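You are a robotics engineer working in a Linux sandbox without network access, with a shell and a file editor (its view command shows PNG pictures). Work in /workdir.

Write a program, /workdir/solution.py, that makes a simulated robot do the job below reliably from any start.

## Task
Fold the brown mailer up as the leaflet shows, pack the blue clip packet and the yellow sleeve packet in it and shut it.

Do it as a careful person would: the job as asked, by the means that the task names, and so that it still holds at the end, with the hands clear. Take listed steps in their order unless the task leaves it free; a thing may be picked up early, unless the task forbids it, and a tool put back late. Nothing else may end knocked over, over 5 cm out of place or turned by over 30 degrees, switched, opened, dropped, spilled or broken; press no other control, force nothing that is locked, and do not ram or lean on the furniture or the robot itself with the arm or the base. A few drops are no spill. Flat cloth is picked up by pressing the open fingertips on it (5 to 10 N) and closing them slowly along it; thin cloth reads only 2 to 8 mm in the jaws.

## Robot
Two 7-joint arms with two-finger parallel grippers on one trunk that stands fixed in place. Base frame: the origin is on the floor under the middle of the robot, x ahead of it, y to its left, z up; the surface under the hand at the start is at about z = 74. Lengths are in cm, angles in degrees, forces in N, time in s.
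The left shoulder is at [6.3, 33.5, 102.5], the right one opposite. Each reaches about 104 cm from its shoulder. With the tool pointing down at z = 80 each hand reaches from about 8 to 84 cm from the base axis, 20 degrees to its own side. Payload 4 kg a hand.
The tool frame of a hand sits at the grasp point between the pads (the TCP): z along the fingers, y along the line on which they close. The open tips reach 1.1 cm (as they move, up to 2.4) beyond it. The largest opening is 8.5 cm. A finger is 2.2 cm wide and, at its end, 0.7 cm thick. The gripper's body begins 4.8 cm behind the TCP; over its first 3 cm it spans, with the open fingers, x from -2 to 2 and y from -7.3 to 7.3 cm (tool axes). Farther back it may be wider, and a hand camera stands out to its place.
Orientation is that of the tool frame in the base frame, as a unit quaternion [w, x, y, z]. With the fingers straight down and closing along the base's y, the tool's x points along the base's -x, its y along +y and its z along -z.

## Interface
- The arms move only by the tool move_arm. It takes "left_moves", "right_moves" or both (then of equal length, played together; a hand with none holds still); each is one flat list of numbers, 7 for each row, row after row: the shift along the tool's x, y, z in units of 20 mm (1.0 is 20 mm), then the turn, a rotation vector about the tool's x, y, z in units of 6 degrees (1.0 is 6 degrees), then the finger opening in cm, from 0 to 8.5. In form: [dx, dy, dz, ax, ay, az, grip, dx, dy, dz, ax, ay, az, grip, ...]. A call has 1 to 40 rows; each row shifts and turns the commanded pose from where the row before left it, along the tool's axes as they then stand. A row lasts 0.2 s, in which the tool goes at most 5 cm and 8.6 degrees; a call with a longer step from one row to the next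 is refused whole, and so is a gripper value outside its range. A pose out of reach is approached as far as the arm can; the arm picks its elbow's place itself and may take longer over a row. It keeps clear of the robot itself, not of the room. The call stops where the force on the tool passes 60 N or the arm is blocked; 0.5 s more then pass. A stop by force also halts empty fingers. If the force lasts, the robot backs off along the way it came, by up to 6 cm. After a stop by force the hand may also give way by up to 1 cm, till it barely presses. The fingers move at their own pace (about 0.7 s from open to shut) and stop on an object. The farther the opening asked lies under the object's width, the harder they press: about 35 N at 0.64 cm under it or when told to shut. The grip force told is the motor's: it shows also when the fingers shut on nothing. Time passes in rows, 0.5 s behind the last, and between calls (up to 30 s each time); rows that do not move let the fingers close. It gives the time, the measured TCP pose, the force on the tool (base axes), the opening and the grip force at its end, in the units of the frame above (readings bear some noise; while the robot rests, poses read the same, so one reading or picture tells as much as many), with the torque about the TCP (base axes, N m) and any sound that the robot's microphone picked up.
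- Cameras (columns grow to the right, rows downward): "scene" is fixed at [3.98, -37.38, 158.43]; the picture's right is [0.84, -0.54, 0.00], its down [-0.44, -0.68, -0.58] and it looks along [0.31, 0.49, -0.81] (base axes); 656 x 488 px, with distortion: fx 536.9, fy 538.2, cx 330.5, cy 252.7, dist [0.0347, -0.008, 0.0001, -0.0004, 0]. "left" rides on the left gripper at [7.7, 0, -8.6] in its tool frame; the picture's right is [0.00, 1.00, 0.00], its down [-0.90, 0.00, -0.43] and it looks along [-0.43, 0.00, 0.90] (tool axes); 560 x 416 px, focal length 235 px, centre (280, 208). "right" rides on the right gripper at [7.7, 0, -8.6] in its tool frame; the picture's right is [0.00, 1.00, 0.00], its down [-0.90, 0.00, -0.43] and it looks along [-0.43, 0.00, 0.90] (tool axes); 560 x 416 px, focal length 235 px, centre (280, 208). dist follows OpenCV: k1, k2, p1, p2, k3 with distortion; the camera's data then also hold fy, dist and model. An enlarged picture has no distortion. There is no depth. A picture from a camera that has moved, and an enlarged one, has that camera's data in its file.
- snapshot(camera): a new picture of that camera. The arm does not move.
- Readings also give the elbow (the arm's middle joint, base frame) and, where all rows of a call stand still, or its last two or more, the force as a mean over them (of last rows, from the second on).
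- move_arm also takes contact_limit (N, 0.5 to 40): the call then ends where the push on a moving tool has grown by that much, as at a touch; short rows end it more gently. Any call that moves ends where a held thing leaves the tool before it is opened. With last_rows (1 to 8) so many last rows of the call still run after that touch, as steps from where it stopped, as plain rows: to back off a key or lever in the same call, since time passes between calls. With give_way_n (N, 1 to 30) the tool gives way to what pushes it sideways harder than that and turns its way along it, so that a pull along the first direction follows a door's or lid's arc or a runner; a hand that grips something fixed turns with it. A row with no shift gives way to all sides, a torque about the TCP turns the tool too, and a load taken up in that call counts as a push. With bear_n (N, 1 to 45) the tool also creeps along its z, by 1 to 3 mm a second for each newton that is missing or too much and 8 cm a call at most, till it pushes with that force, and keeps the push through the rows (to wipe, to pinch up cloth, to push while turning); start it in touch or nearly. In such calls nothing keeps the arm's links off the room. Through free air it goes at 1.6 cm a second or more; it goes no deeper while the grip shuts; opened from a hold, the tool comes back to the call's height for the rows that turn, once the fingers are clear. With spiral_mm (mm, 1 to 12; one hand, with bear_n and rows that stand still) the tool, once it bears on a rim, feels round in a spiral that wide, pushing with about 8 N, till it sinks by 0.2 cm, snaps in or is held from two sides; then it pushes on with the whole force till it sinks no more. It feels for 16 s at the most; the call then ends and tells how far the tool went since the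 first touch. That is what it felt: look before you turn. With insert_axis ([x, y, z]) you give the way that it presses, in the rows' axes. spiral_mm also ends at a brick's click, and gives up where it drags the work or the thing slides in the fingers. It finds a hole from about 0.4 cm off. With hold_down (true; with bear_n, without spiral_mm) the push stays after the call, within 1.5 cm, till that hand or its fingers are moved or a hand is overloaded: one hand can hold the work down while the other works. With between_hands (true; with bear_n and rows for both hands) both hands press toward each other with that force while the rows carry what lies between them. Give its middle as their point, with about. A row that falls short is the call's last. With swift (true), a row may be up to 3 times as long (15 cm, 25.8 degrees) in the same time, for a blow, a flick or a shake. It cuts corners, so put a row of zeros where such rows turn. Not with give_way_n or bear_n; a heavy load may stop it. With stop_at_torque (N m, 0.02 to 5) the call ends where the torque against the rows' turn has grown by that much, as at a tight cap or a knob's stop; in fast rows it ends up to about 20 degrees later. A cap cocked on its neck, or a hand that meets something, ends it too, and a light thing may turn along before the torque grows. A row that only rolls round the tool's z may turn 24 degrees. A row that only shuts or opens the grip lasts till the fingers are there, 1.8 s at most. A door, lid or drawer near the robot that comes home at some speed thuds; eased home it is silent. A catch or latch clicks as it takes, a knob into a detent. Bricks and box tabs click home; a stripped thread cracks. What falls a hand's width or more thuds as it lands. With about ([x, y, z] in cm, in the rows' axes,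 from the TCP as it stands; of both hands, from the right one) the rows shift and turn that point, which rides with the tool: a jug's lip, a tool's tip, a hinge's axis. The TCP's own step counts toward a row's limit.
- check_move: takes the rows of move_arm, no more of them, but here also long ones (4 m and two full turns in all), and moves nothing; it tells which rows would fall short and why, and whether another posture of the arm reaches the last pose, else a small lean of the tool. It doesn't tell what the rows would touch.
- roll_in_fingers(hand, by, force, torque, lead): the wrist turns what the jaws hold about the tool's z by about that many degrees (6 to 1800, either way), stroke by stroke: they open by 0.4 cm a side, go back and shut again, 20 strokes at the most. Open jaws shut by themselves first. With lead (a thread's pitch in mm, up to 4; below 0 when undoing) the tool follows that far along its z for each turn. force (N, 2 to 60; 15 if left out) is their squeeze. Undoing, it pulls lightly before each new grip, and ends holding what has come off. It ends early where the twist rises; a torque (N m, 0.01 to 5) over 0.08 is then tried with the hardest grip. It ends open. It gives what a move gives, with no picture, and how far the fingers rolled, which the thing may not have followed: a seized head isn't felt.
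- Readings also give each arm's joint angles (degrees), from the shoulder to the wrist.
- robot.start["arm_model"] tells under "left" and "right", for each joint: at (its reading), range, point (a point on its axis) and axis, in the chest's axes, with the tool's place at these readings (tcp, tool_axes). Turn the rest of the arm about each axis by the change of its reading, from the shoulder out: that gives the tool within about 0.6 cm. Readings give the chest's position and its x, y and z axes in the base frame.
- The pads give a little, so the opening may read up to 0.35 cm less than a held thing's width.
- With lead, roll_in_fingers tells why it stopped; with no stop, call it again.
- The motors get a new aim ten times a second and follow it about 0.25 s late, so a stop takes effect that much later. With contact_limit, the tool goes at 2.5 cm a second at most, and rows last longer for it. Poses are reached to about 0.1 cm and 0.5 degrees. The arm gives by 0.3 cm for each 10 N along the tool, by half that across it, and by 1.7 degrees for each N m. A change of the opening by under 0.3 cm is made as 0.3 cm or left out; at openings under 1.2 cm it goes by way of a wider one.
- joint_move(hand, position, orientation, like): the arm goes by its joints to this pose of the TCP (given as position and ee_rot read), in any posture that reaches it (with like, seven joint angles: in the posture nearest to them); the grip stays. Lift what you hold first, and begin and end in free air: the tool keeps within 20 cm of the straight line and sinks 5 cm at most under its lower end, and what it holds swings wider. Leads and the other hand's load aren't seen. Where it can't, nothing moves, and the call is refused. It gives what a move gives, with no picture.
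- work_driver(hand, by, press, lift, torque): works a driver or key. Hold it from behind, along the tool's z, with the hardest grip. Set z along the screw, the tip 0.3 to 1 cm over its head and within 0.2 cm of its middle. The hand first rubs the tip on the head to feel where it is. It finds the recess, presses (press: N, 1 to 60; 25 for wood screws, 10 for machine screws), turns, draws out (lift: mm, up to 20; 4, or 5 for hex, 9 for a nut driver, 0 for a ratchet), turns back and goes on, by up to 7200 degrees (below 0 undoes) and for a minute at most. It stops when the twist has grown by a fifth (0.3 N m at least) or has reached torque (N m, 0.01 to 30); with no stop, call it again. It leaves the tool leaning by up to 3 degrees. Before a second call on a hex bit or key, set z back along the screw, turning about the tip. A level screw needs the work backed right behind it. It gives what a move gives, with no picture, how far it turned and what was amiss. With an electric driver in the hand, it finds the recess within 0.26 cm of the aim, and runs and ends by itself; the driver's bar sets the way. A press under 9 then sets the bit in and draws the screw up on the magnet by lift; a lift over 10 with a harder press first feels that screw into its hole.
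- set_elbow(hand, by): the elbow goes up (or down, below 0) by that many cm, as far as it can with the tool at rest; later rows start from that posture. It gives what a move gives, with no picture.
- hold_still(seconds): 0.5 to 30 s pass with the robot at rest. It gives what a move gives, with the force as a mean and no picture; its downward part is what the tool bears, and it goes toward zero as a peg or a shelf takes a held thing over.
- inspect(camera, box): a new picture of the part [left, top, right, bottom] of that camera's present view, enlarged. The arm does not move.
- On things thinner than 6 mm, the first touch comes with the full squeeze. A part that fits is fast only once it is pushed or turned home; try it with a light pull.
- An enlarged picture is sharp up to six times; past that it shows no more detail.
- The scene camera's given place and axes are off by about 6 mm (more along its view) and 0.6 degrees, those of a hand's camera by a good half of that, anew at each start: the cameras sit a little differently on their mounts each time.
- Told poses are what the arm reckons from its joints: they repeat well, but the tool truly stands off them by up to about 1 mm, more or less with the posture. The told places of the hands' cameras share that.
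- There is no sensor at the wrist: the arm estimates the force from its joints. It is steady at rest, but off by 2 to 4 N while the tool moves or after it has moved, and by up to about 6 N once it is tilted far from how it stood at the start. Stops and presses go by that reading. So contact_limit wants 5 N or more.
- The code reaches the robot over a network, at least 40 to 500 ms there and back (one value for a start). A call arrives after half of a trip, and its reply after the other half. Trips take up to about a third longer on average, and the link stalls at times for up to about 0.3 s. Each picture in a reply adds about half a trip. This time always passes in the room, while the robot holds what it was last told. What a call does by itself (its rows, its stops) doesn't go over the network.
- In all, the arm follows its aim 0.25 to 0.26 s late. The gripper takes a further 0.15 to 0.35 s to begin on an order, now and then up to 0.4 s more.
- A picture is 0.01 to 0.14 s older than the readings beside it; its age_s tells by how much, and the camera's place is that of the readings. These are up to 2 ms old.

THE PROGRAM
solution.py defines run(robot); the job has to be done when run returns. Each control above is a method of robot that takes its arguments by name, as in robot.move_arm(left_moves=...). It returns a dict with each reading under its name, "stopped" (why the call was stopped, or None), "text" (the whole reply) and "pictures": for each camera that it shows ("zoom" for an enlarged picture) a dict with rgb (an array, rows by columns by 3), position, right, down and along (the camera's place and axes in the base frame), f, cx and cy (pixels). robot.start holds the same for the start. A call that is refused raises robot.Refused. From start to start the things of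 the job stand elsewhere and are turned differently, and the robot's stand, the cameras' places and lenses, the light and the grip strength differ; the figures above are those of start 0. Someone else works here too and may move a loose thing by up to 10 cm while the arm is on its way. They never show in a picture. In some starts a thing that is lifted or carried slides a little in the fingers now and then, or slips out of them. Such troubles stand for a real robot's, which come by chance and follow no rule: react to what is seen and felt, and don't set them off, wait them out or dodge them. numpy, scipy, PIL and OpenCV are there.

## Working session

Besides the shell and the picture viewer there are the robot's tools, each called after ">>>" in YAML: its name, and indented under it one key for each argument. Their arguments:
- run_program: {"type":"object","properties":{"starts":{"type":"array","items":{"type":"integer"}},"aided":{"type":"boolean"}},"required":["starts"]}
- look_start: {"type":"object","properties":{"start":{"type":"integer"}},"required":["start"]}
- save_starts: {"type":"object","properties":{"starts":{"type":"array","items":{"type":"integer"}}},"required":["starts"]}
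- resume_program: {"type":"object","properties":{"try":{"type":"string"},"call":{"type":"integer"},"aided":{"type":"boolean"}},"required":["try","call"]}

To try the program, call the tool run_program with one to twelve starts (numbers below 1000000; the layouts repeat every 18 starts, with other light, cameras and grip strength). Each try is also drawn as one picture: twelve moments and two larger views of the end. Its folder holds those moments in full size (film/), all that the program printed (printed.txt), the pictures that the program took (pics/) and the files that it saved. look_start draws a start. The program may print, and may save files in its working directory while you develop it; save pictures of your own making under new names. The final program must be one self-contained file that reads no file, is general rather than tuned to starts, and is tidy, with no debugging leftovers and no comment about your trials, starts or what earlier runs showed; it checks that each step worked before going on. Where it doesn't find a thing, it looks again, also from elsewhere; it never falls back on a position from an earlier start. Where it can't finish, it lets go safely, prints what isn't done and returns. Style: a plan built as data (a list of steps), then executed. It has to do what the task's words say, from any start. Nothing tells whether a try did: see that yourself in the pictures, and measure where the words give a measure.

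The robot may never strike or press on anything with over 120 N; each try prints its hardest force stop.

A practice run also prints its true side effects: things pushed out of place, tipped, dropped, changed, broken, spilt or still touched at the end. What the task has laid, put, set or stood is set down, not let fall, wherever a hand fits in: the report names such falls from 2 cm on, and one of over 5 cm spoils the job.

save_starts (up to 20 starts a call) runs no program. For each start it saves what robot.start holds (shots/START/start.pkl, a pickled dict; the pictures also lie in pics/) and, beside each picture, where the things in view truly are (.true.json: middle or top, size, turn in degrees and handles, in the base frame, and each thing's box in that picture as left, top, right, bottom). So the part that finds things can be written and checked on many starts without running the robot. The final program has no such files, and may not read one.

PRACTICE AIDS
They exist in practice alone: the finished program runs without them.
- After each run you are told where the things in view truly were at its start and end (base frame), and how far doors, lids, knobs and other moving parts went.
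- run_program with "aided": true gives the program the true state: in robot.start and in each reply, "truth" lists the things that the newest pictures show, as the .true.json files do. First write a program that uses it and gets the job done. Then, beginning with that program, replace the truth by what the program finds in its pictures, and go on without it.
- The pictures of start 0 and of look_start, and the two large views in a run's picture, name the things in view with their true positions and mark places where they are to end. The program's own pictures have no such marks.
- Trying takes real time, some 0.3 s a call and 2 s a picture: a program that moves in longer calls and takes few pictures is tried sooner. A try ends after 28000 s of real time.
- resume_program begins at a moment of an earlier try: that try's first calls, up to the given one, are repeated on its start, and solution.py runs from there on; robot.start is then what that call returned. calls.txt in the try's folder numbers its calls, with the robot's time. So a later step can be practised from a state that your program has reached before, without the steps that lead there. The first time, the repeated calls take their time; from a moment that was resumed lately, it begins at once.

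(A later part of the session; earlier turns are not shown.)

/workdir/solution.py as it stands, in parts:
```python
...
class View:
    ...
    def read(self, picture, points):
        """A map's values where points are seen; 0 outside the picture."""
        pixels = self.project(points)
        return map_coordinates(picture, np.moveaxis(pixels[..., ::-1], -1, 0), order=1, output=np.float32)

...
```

```bash
cd /workdir && grep -n "def slide_blank" -A 75 solution.py; grep -n "make room for the front wall" -B 12 -A 30 solution.py
```

```text
1139:def slide_blank(job, room):
1140-    """Drags the flat blank by two fingertips. They slip a little, so the hand goes and turns farther."""
1141-    hand, mailer = job.right, job.mailer
1142-    job.site.include(mailer)
1143-    route = job.site.route(room, mailer, job.site.best_place(room, mailer))
1144-    pose = Pose((0, -17.8, CARD), aim(Z, Y), 6.8)
1145-    hand.go(pose.raised(7))
1146-    job.confirm(job.left)
1147-    hand.go(pose.raised(0.3))
1148-    hand.press(-Z, 12, 2)
1149-    job.confirm(job.left)
1150-    held, lag = hand.pose, np.clip(0.7 * (route[-1].yaw - mailer.yaw), -30, 30)
1151-    path = [frame.pose_to_base(Pose(held.tip, rot(Z, lag * (i + 1) / len(route)) @ pose.axes, pose.grip))
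1152-            for i, frame in enumerate(route)]
1153-    hand.go(*path, path[-1].moved(*0.8 * unit(path[-1].tip - path[-2].tip)), frame=BASE, step=1.2, turn=4, bear_n=12)
1154-    mailer.put_at(route[-1])
1155-    hand.go(hand.pose.raised(8))
1156-    job.rest(hand, job.left)
1157-
1158-
1159-def calibrate(job):
1160-    """Shows each camera the flat blank from several sides, which tells how it sits on its hand."""
1161-    views = []
1162-    for hand, tour in ((job.left, [((7, 14, 32), Y)]), (job.left, [((9, 4, 33), -Y)]),
1163-                       (job.right, [((3, -6, 32), Y), ((8, -14, 32), X), ((3, -10, 32), Y)])):
1164-        try:
1165-            for eye, to_camera in tour:
1166-                hand.go(viewpoint(np.array(eye, float), (7, 0, 0), to_camera), wait=1)
1167-                views.append(job.eyes.view_of_mailer(hand.name))
1168-        except Mishap as mishap:
1169-            print(f'A view is left out: {mishap}')
1170-        job.rest(hand)
1171-    if job.eyes.calibrate(views):
1172-        job.achieved.add('cameras')
1173-
1174-
1175-def raise_front(job):
1176-    """A crease springs back by nearly half, so the wall is folded almost flat onto the base.
1177-
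1178-    The lid has no edge to be lifted by. With the back wall pinned, the front edge therefore first takes the
1179-    base up, which leaves the lid standing off the table once the base is flat again.
1180-    """
1181-    hand, holder, mailer = job.right, job.left, job.mailer
1182-    tilt = next((t for t in (45, 40, 35, 30)
1183-                 if not strain('right', mailer.to_base([-8.5, 0, 2.6] + 33.4 * lean(180, t)))), 28)
1184-
1185-    def behind(angle):
1186-        axes = aim(lean(180, min(tilt, np.interp(angle, (90, 150), (42, 28)))), -X)
1187-        return touching(*outside('front', {'front': angle}, -10, 0), axes).opened(6)
1188-
1189-    def under_base(angle):
1190-        point = 5.16 * X + 14.2 * slope(180 - angle)
1191-        return touching(point, slope(270 - angle), aim(lean(180, tilt), -X)).opened(6)
1192-
1193-    def get_behind():
1194-        hand.go(aside)
1195-        if mailer.angles['front'] < 40:
1196-            pry(hand, np.array([-11.05, 0, 0]), -X, -1, aim(Z, -X), 6, 1.1, 1.3, (2.6, 2.6), tilt=tilt)
1197-        else:
1198-            hand.go(behind(35).raised(10), behind(35))
1199-
1200-    aside = Pose((-13, -16, 16), aim(lean(-120, 15), -X), 6)
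1201-    on_base = (2.9, 0, aim(lean(0, 5), X), 33)
1202-    if mailer.angles['back'] < 25:
1203-        pin(job, holder, 8.3, 0, aim(lean(0, 14), X), 30)
1204-        get_behind()
1205-        hand.go(*map(under_base, range(15, 95, 11)), step=2, wait=3)
1206-        hand.go(*map(under_base, range(80, 10, -15)), behind(35), step=2.5)
1207-        holder.go(holder.pose.raised(4.5))
1208-        holder.settle()
1209-        bear_on(holder, *on_base, height=4.5)
1210-    else:
1211-        pin(job, holder, *on_base)
1212-        get_behind()
1213-    hand.go(*map(behind, (60, 75, 90, 105, 120, 135, 145, 155)), step=1.5)
1214-    hand.press(slope(-70), 26, 14)
```

```bash
cd /workdir && for d in runs/076_*; do echo "== $d"; cat $d/printed.txt | cut -c1-220; cmp $d/solution.py solution.py; done
```

```text
== runs/076_start108
The mailer is folded, packed and shut.
== runs/076_start111
The mailer is folded, packed and shut.
== runs/076_start116
Could not pack the yellow packet this time: something is in the way of the yellow packet
The mailer is folded, packed and shut.
== runs/076_start118
The mailer is folded, packed and shut.
== runs/076_start119
The mailer is folded, packed and shut.
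== runs/076_start121
The mailer is folded, packed and shut.
== runs/076_start122
The mailer is folded, packed and shut.
== runs/076_start125
Could not pack the blue packet this time: the right hand lost what it held
The mailer is folded, packed and shut.
== runs/076_start127
Could not make room for the front wall this time: the right hand stopped: stopped in row 5 (right hand): the force on the tool passed its limit at 60 N (the readings are from after the stop); the commanded pose is now th
Could not pack the yellow packet this time: the right hand lost what it held
The mailer is folded, packed and shut.
== runs/076_start130
The mailer is folded, packed and shut.
== runs/076_start133
The mailer is folded, packed and shut.
== runs/076_start140
Could not pack the yellow packet this time: the right hand lost what it held
The mailer is folded, packed and shut.
```

```bash
cd /workdir && sed -n 40,110p runs/076_start127/calls.txt | tr '\n' ';'; echo; grep -n "slide_blank\|make room\|def make_room\|def run\|PLAN\|Step(" solution.py | head -50; ls runs/076_start127/pics | grep png | head -50 | tr '\n' ' '
```

```text
40 56.3 s move_arm;41 56.4 s snapshot;42 60.2 s move_arm;43 64.6 s joint_move;44 67.8 s move_arm;45 67.8 s snapshot;46 71.1 s move_arm;47 74.0 s move_arm;48 74.1 s snapshot;49 77.3 s move_arm;50 77.4 s snapshot;51 80.6 s move_arm;52 80.7 s snapshot;53 83.7 s move_arm;54 83.8 s snapshot;55 83.9 s snapshot;56 84.4 s snapshot;57 84.5 s snapshot;58 87.0 s move_arm;59 87.1 s snapshot;60 88.5 s move_arm;61 89.7 s move_arm;62 89.8 s snapshot;63 92.3 s move_arm;64 94.7 s move_arm;65 95.7 s move_arm;66 97.8 s move_arm;67 99.2 s move_arm;68 101.4 s move_arm;69 103.2 s move_arm;70 107.3 s move_arm;71 110.3 s move_arm;72 111.2 s move_arm;73 112.8 s move_arm;74 114.4 s move_arm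;75 115.5 s move_arm;76 118.7 s move_arm;77 122.8 s move_arm;78 124.0 s move_arm;79 127.2 s move_arm;80 129.3 s move_arm;81 131.3 s move_arm;82 132.3 s move_arm;83 133.6 s move_arm;84 136.3 s move_arm;85 136.4 s snapshot;86 136.5 s snapshot;87 141.1 s move_arm;88 141.2 s snapshot;89 143.4 s move_arm;90 144.6 s move_arm;91 144.7 s snapshot;92 151.1 s move_arm;93 157.1 s move_arm;94 159.0 s move_arm;95 165.4 s move_arm;96 171.7 s move_arm;97 173.8 s move_arm;98 176.1 s joint_move;99 177.0 s move_arm;100 178.5 s move_arm;101 180.6 s move_arm;102 180.7 s snapshot;103 180.9 s snapshot;104 188.3 s move_arm;105 188.3 s snapshot;106 191.3 s move_arm;107 191.4 s snapshot;108 193.9 s move_arm;109 196.8 s move_arm;110 200.0 s move_arm;
1139:def slide_blank(job, room):
1774:    return Step(name, act, done, {**along, **{crease: usual for crease, (_, usual, _) in folds.items()}}, needs)
1782:    return Step(f'make room for {what}', partial(act, room=room), lambda job: job.site.suits(room, job.mailer),
1792:    sides_in = [Step(f'roll the {side} side in', partial(roll_side, side=side), locked(side),
1803:    blue_straight, yellow_straight = (Step(f'put the {colour} packet straight', partial(pack, colour=colour),
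1806:        Step('find the blank', find_blank, achieved('blank')),
1807:        Step('find the packets', find_board, achieved('board')),
1808:        placing_for('the front wall', ROOM_FOR_FRONT, slide_blank, tries=6),
1809:        Step('adjust the cameras', calibrate, achieved('cameras')),
1811:                ears(-30, walls=['front']), [placing_for('the front wall', ROOM_FOR_FRONT, slide_blank)]),
1817:        *(Step(f'pack the {colour} packet', partial(pack, colour=colour), packed(colour), lid_as_folded,
1841:def run(robot):
000_left.png 000_right.png 000_scene.png 001_scene.png 007_left.png 009_right.png 010_left.png 011_right.png 012_scene.png 014_right.png 016_left.png 017_right.png 020_left.png 024_left.png 032_left.png 033_right.png 035_left.png 039_left.png 047_left.png 048_right.png 050_left.png 056_left.png 060_right.png 062_right.png 065_right.png 067_left.png 068_right.png 069_left.png 070_right.png 073_right.png 076_right.png 106_left.png 107_right.png 109_left.png 113_left.png 127_left.png 128_right.png 131_left.png 133_left.png 139_left.png 140_right.png 142_left.png 145_left.png 162_left.png 163_right.png 166_right.png 169_right.png 185_left.png 186_right.png 189_left.png 
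```

```bash
cd /workdir && sed -n 1735,1853p solution.py
```

```text
Step = namedtuple('Step', 'name act done expected needs tries', defaults=({}, (), 3))


def achieved(what):
    return lambda job: what in job.achieved


def packed(colour):
    return lambda job: colour in job.achieved and job.eyes.in_tray(colour) is not None


def in_its_half(colour):
    """The packet leaves room for the other one, for the wing and for the flap."""
    def done(job):
        places = job.eyes.in_tray(colour)
        if places is None:
            return False
        u, out = places[:, 0], places[:, 1] * np.sign(SLOTS[colour])
        return np.mean((u < -4.8) | (out < -1.3) | (out > 6.6)) < 0.02

    return done


def locked(side):
    def done(job):
        outer, top, inner = job.mailer.side_angles(side)
        return abs(outer - 90) < 5 and abs(outer + top + inner - 269) < 11

    return done


def folding(name, act, folds, along={}, needs=()):
    """A step that is done once its creases are seen within their (lowest, usual, highest) angles.

    `along` gives the usual angles of other creases that it moves.
    """
    def done(job):
        return all(low <= job.mailer.angles[crease] <= high for crease, (low, _, high) in folds.items())

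    return Step(name, act, done, {**along, **{crease: usual for crease, (_, usual, _) in folds.items()}}, needs)


def ears(angle, sides=SIDES, walls=('front', 'back')):
    return {f'{side} {wall} ear': angle for side in sides for wall in walls}


def placing_for(what, room, act=move_mailer, tries=3):
    return Step(f'make room for {what}', partial(act, room=room), lambda job: job.site.suits(room, job.mailer),
                tries=tries)


def build_plan():
    room_for_sides = placing_for('the sides', ROOM_FOR_SIDES)
    room_for_lid = placing_for('the lid', ROOM_FOR_LID)
    walls_upright = folding('set the walls upright', right_walls, {'front': (84, 88, 96), 'back': (84, 88, 96)})
    ears_in = {side: folding(f'fold the {side} ears in', partial(fold_ears, side=side), ears((EAR_IN, 96, 125), [side]),
                             {'front': 77, 'back': 78}, [room_for_sides]) for side in SIDES}
    sides_in = [Step(f'roll the {side} side in', partial(roll_side, side=side), locked(side),
                     {f'{side} outer': 90, f'{side} top': 93, f'{side} inner': 86, **ears(90, [side])},
                     [room_for_sides, ears_in[side], *needs])
                for side, needs in (('right', [walls_upright]), ('left', []))]
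    wings_up = {side: folding(f'fold the {side} wing', partial(fold_wing, side=side), {f'{side} wing': (90, 101, 125)},
                              {'lid': -38}, [room_for_lid]) for side in SIDES}
    flap_up = folding('fold the flap', fold_flap, {'flap': (40, 53, 80)}, {'lid': -38}, [room_for_lid])
    lid_ready = [wings_up['left'], flap_up, wings_up['right']]
    wings = {f'{side} wing': 101 for side in SIDES}
    lid_as_folded = {**wings, 'flap': 53}
    lid_open = folding('open the lid again', open_lid, {'lid': (-75, -38, -20)}, {**wings, 'flap': 40})
    blue_straight, yellow_straight = (Step(f'put the {colour} packet straight', partial(pack, colour=colour),
                                           in_its_half(colour), lid_as_folded) for colour in PACKETS)
    return [
        Step('find the blank', find_blank, achieved('blank')),
        Step('find the packets', find_board, achieved('board')),
        placing_for('the front wall', ROOM_FOR_FRONT, slide_blank, tries=6),
        Step('adjust the cameras', calibrate, achieved('cameras')),
        folding('raise the front wall', raise_front, {'front': (72, 86, 100), 'back': (25, 38, 100)},
                ears(-30, walls=['front']), [placing_for('the front wall', ROOM_FOR_FRONT, slide_blank)]),
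        folding('raise the back wall', raise_back, {'back': (76, 87, 100)}, {'lid': -36, **ears(-39, walls=['back'])},
                [placing_for('the back wall', ROOM_FOR_BACK)]),
        *ears_in.values(),
        *sides_in,
        *lid_ready,
        *(Step(f'pack the {colour} packet', partial(pack, colour=colour), packed(colour), lid_as_folded,
               [room_for_lid, *needs], tries=5) for colour, needs in (('blue', []), ('yellow', [blue_straight]))),
        folding('shut the lid', shut, {'lid': (72, 91, 110)}, {**wings, 'flap': 88},
                [lid_open, room_for_lid, blue_straight, yellow_straight, *lid_ready]),
        folding('press the lid home', press_home, {'lid': (85, 91, 110)}),
    ]


def carry_out(job, step):
    """Does a step until the cameras show it done. Tells whether they do."""
    for _ in range(step.tries):
        if step.done(job):
            return True
        for need in step.needs:
            carry_out(job, need)
        try:
            step.act(job)
        except Mishap as mishap:
            print(f'Could not {step.name} this time: {mishap}')
            job.withdraw()
        job.look(step.expected)
    return step.done(job)


def run(robot):
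    job, plan = Job(robot), build_plan()
    for index, step in enumerate(plan):
        try:
            done = carry_out(job, step)
        except Mishap as mishap:
            print(f'Could not {step.name}: {mishap}')
            done = False
        if not done:
            job.withdraw()
            print('Not done: ' + '; '.join(left.name for left in plan[index:]))
            return
    print('The mailer is folded, packed and shut.')
```

```bash
cd /workdir && python3 -c "
from PIL import Image
d='runs/076_start127/'
fs=['film/00_0s.png','film/01_25s.png','pics/020_left.png','pics/024_left.png','pics/032_left.png','pics/033_right.png']
ims=[Image.open(d+f).convert('RGB').resize((560,416)) for f in fs]
W=Image.new('RGB',(1680,832))
for i,im in enumerate(ims): W.paste(im,((i%3)*560,(i//3)*416))
W.save('tmp/v127.png')
"
```

```text
(no output)
```

View /workdir/tmp/v127.png

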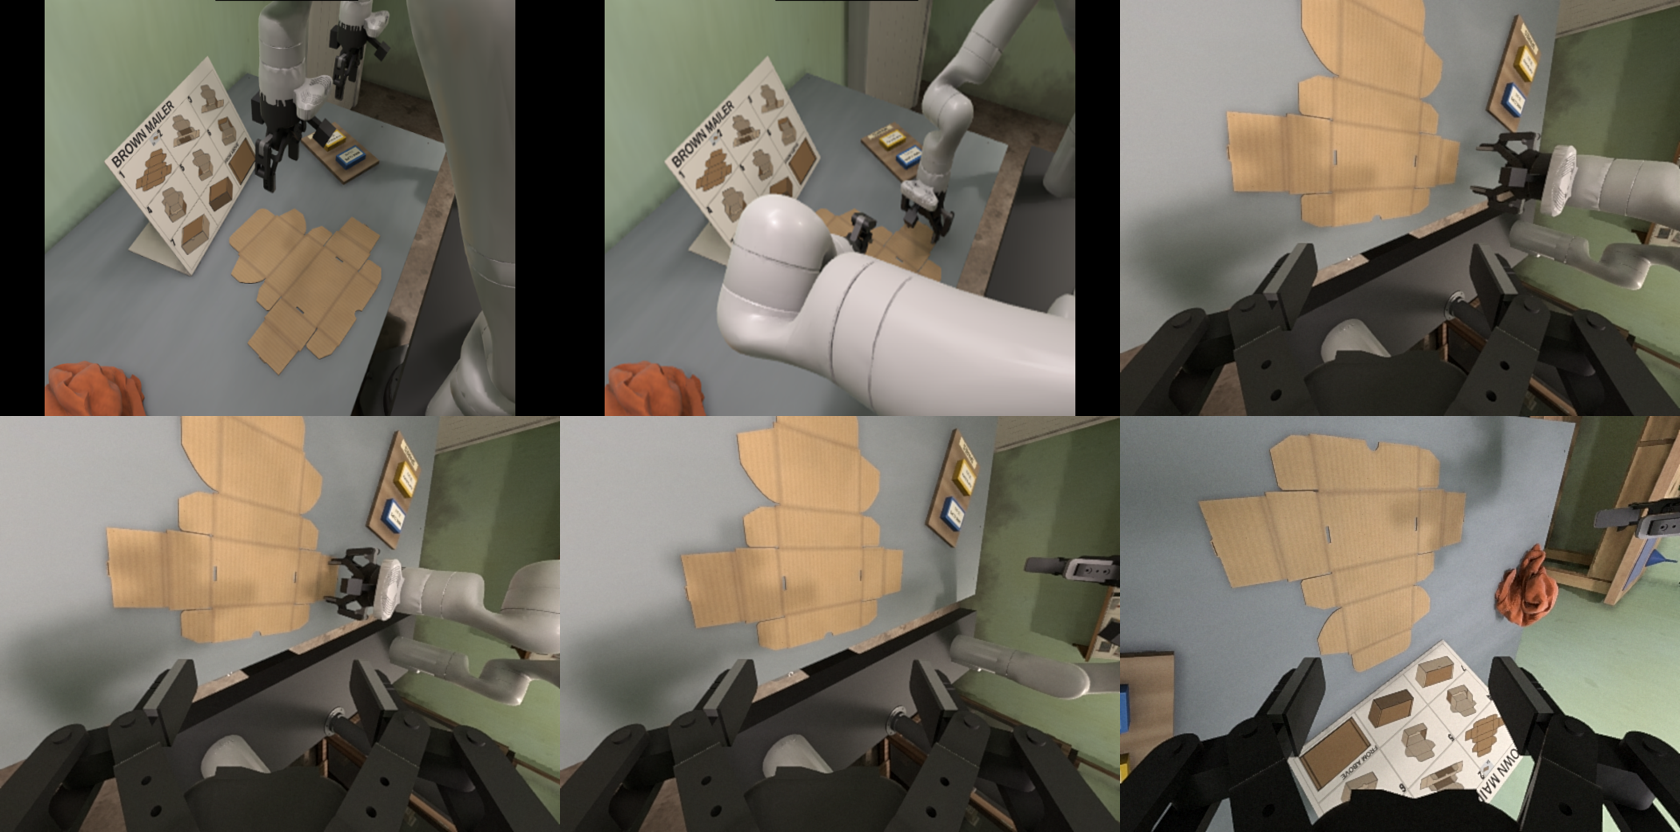

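```bash
cd /workdir && cat > tmp/mont076.py <<'E'
import glob, cv2, numpy as np
tiles=[]
ends=[]
for d in sorted(glob.glob('runs/076_start*')):
    fs=sorted(glob.glob(d+'/pics/*.png'), key=lambda f:int(f.split('/')[-1].split('_')[0]))
    best=None
    for f in fs[::-1]:
        if 'scene' in f: continue
        im=cv2.imread(f); h=cv2.cvtColor(im,cv2.COLOR_BGR2HSV)
        b=((h[...,0]>100)&(h[...,0]<125)&(h[...,1]>120)&(h[...,2]>50))
        y=((h[...,0]>21)&(h[...,0]<33)&(h[...,1]>165)&(h[...,2]>90))
        if b.sum()>250 and y.sum()>250:
            best=(f,im,b,y);break
    f,im,b,y=best
    ys,xs=np.nonzero(b)
    cx,cy=int(np.median(xs)),int(np.median(ys))
    x0=int(np.clip(cx-150,0,im.shape[1]-300)); y0=int(np.clip(cy-115,0,im.shape[0]-230))
    t=cv2.resize(im[y0:y0+230,x0:x0+300],(330,253))
    cv2.putText(t,d[-3:]+' '+f.split('/')[-1],(4,16),0,0.5,(255,255,255),2)
    last=[g for g in fs if 'scene' not in g][-2:]
    e=cv2.resize(cv2.imread(last[0]),(330,253))
    cv2.putText(e,d[-3:]+' end '+last[0].split('/')[-1],(4,16),0,0.5,(255,255,255),2)
    tiles+= [t,e]
rows=[np.hstack(tiles[i:i+6]) for i in range(0,24,6)]
cv2.imwrite('tmp/mont076.png',np.vstack(rows))
E
python3 tmp/mont076.py && python3 -c "import ast;ast.parse(open('solution.py').read())" && grep -n "open(\|truth\|pickle" solution.py
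```

```text
(no output)
```

View /workdir/tmp/mont076.png

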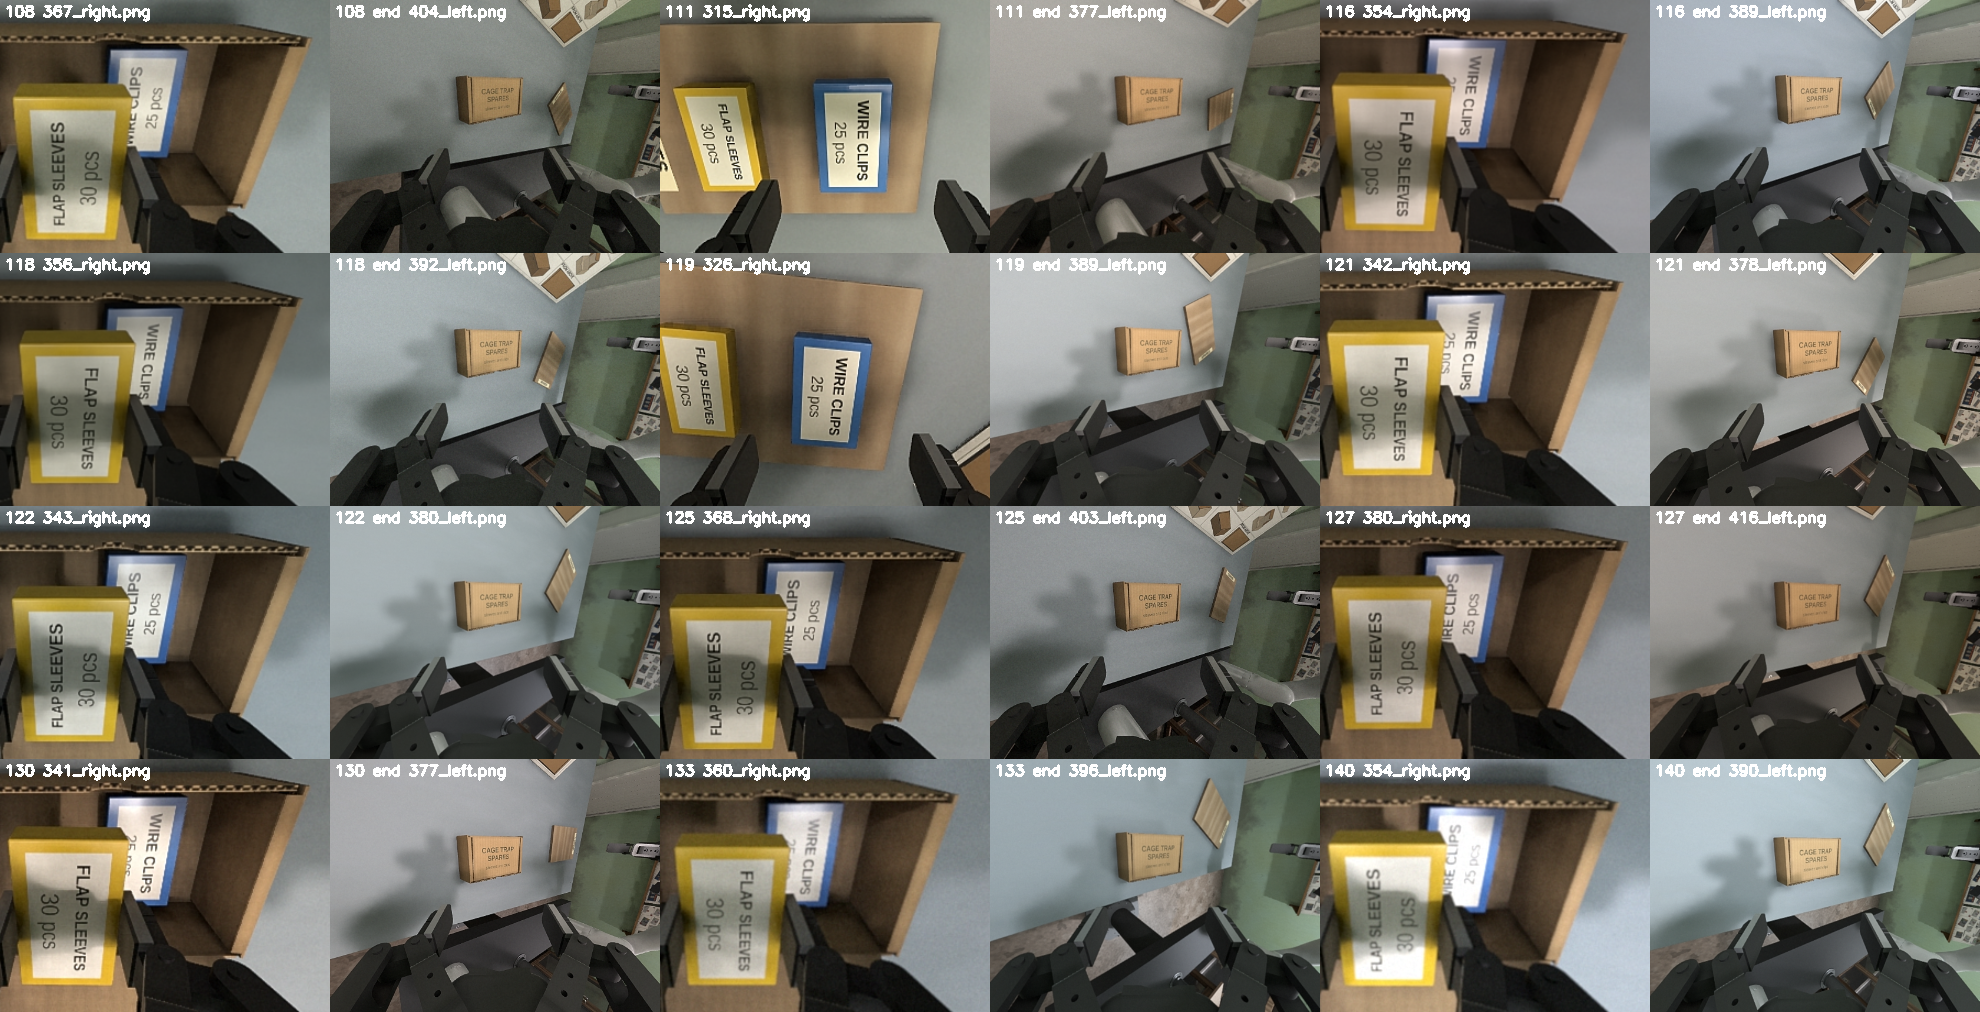

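```bash
cd /workdir && ls runs/076_start108/pics | grep png | sort -n | tail -9 | tr '\n' ' '; cat > tmp/mont076b.py <<'E'
import glob, cv2, numpy as np
tiles=[]
for d in sorted(glob.glob('runs/076_start*')):
    fs=sorted([f for f in glob.glob(d+'/pics/*.png') if 'scene' not in f], key=lambda f:int(f.split('/')[-1].split('_')[0]))
    got=[]
    for f in fs[::-1][:10]:
        im=cv2.imread(f); h=cv2.cvtColor(im,cv2.COLOR_BGR2HSV)
        y=((h[...,0]>20)&(h[...,0]<33)&(h[...,1]>165)&(h[...,2]>60)).astype(np.uint8)
        n,l,s,c=cv2.connectedComponentsWithStats(y)
        if n>1 and s[1:,4].max()>60:
            got=(f,im,c[1+np.argmax(s[1:,4])]);break
    f,im,(cx,cy)=got
    x0=int(np.clip(cx-110,0,im.shape[1]-220)); y0=int(np.clip(cy-85,0,im.shape[0]-170))
    t=cv2.resize(im[y0:y0+170,x0:x0+220],(385,298),interpolation=cv2.INTER_CUBIC)
    cv2.putText(t,d[-3:]+' '+f.split('/')[-1],(4,16),0,0.5,(255,255,255),2)
    tiles.append(t)
cv2.imwrite('tmp/mont076b.png',np.vstack([np.hstack(tiles[i:i+4]) for i in range(0,12,4)]))
E
python3 tmp/mont076b.py
```

```text
365_left.png 367_right.png 368_left.png 375_left.png 376_right.png 378_right.png 381_right.png 404_left.png 405_right.png 
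```

View /workdir/tmp/mont076b.png

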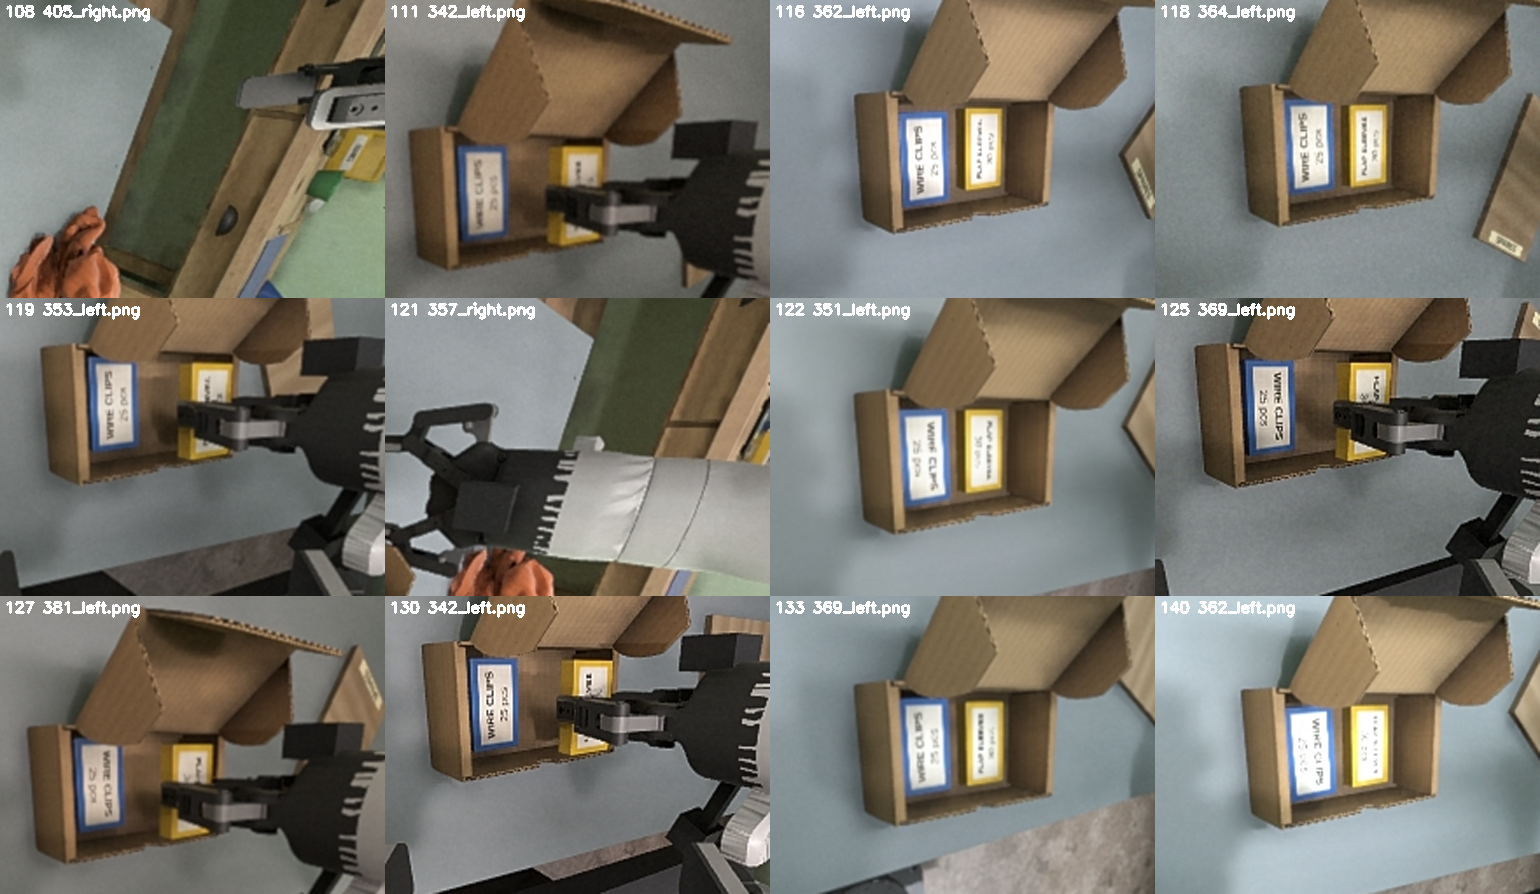

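```bash
cd /workdir && cat > tmp/mont076c.py <<'E'
import glob, cv2, numpy as np
tiles=[]
for s in (108,111,119,121,125,127,130):
    fs=sorted(glob.glob(f'runs/076_start{s}/pics/*_left.png'), key=lambda f:int(f.split('/')[-1].split('_')[0]))
    t=cv2.resize(cv2.imread(fs[-2])[30:270,150:470],(400,300))
    cv2.putText(t,f'{s} '+fs[-2].split('/')[-1],(4,16),0,0.5,(255,255,255),2)
    tiles.append(t)
tiles.append(np.zeros_like(tiles[0]))
cv2.imwrite('tmp/mont076c.png',np.vstack([np.hstack(tiles[i:i+4]) for i in (0,4)]))
E
python3 tmp/mont076c.py
```

```text
(no output)
```

View /workdir/tmp/mont076c.png

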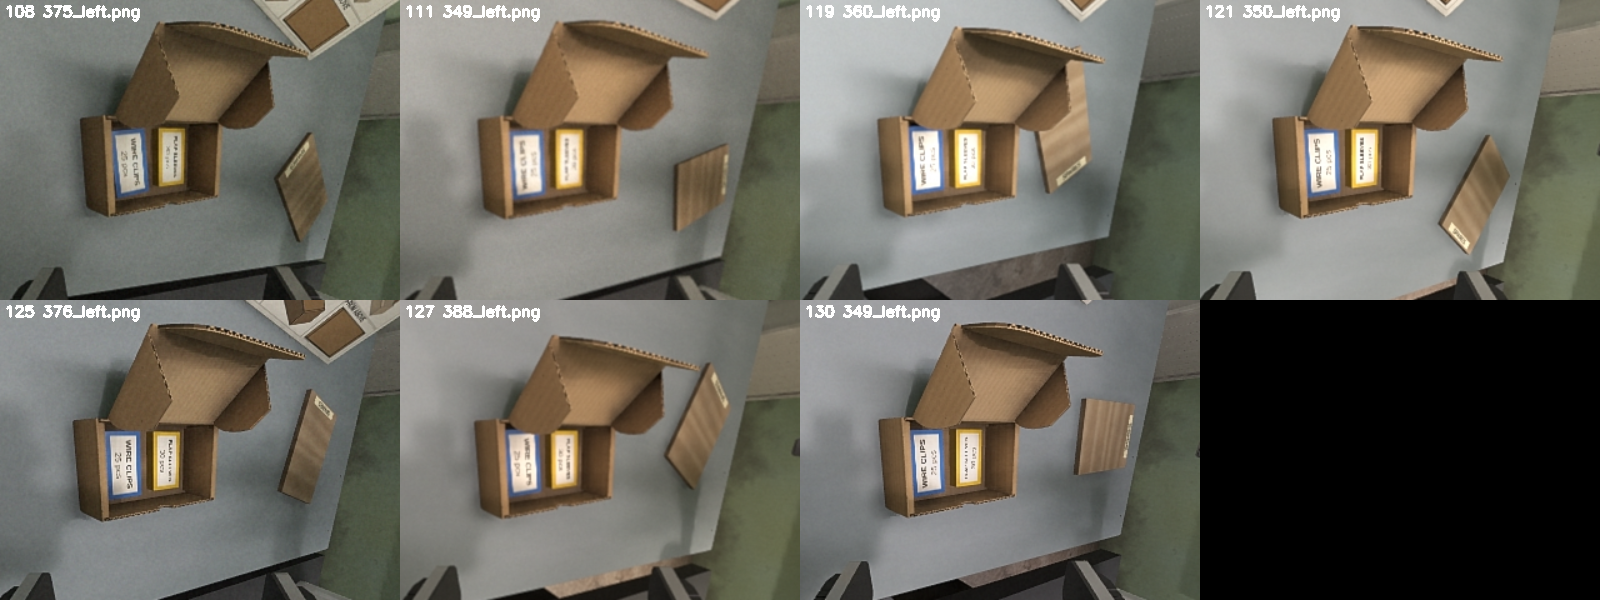

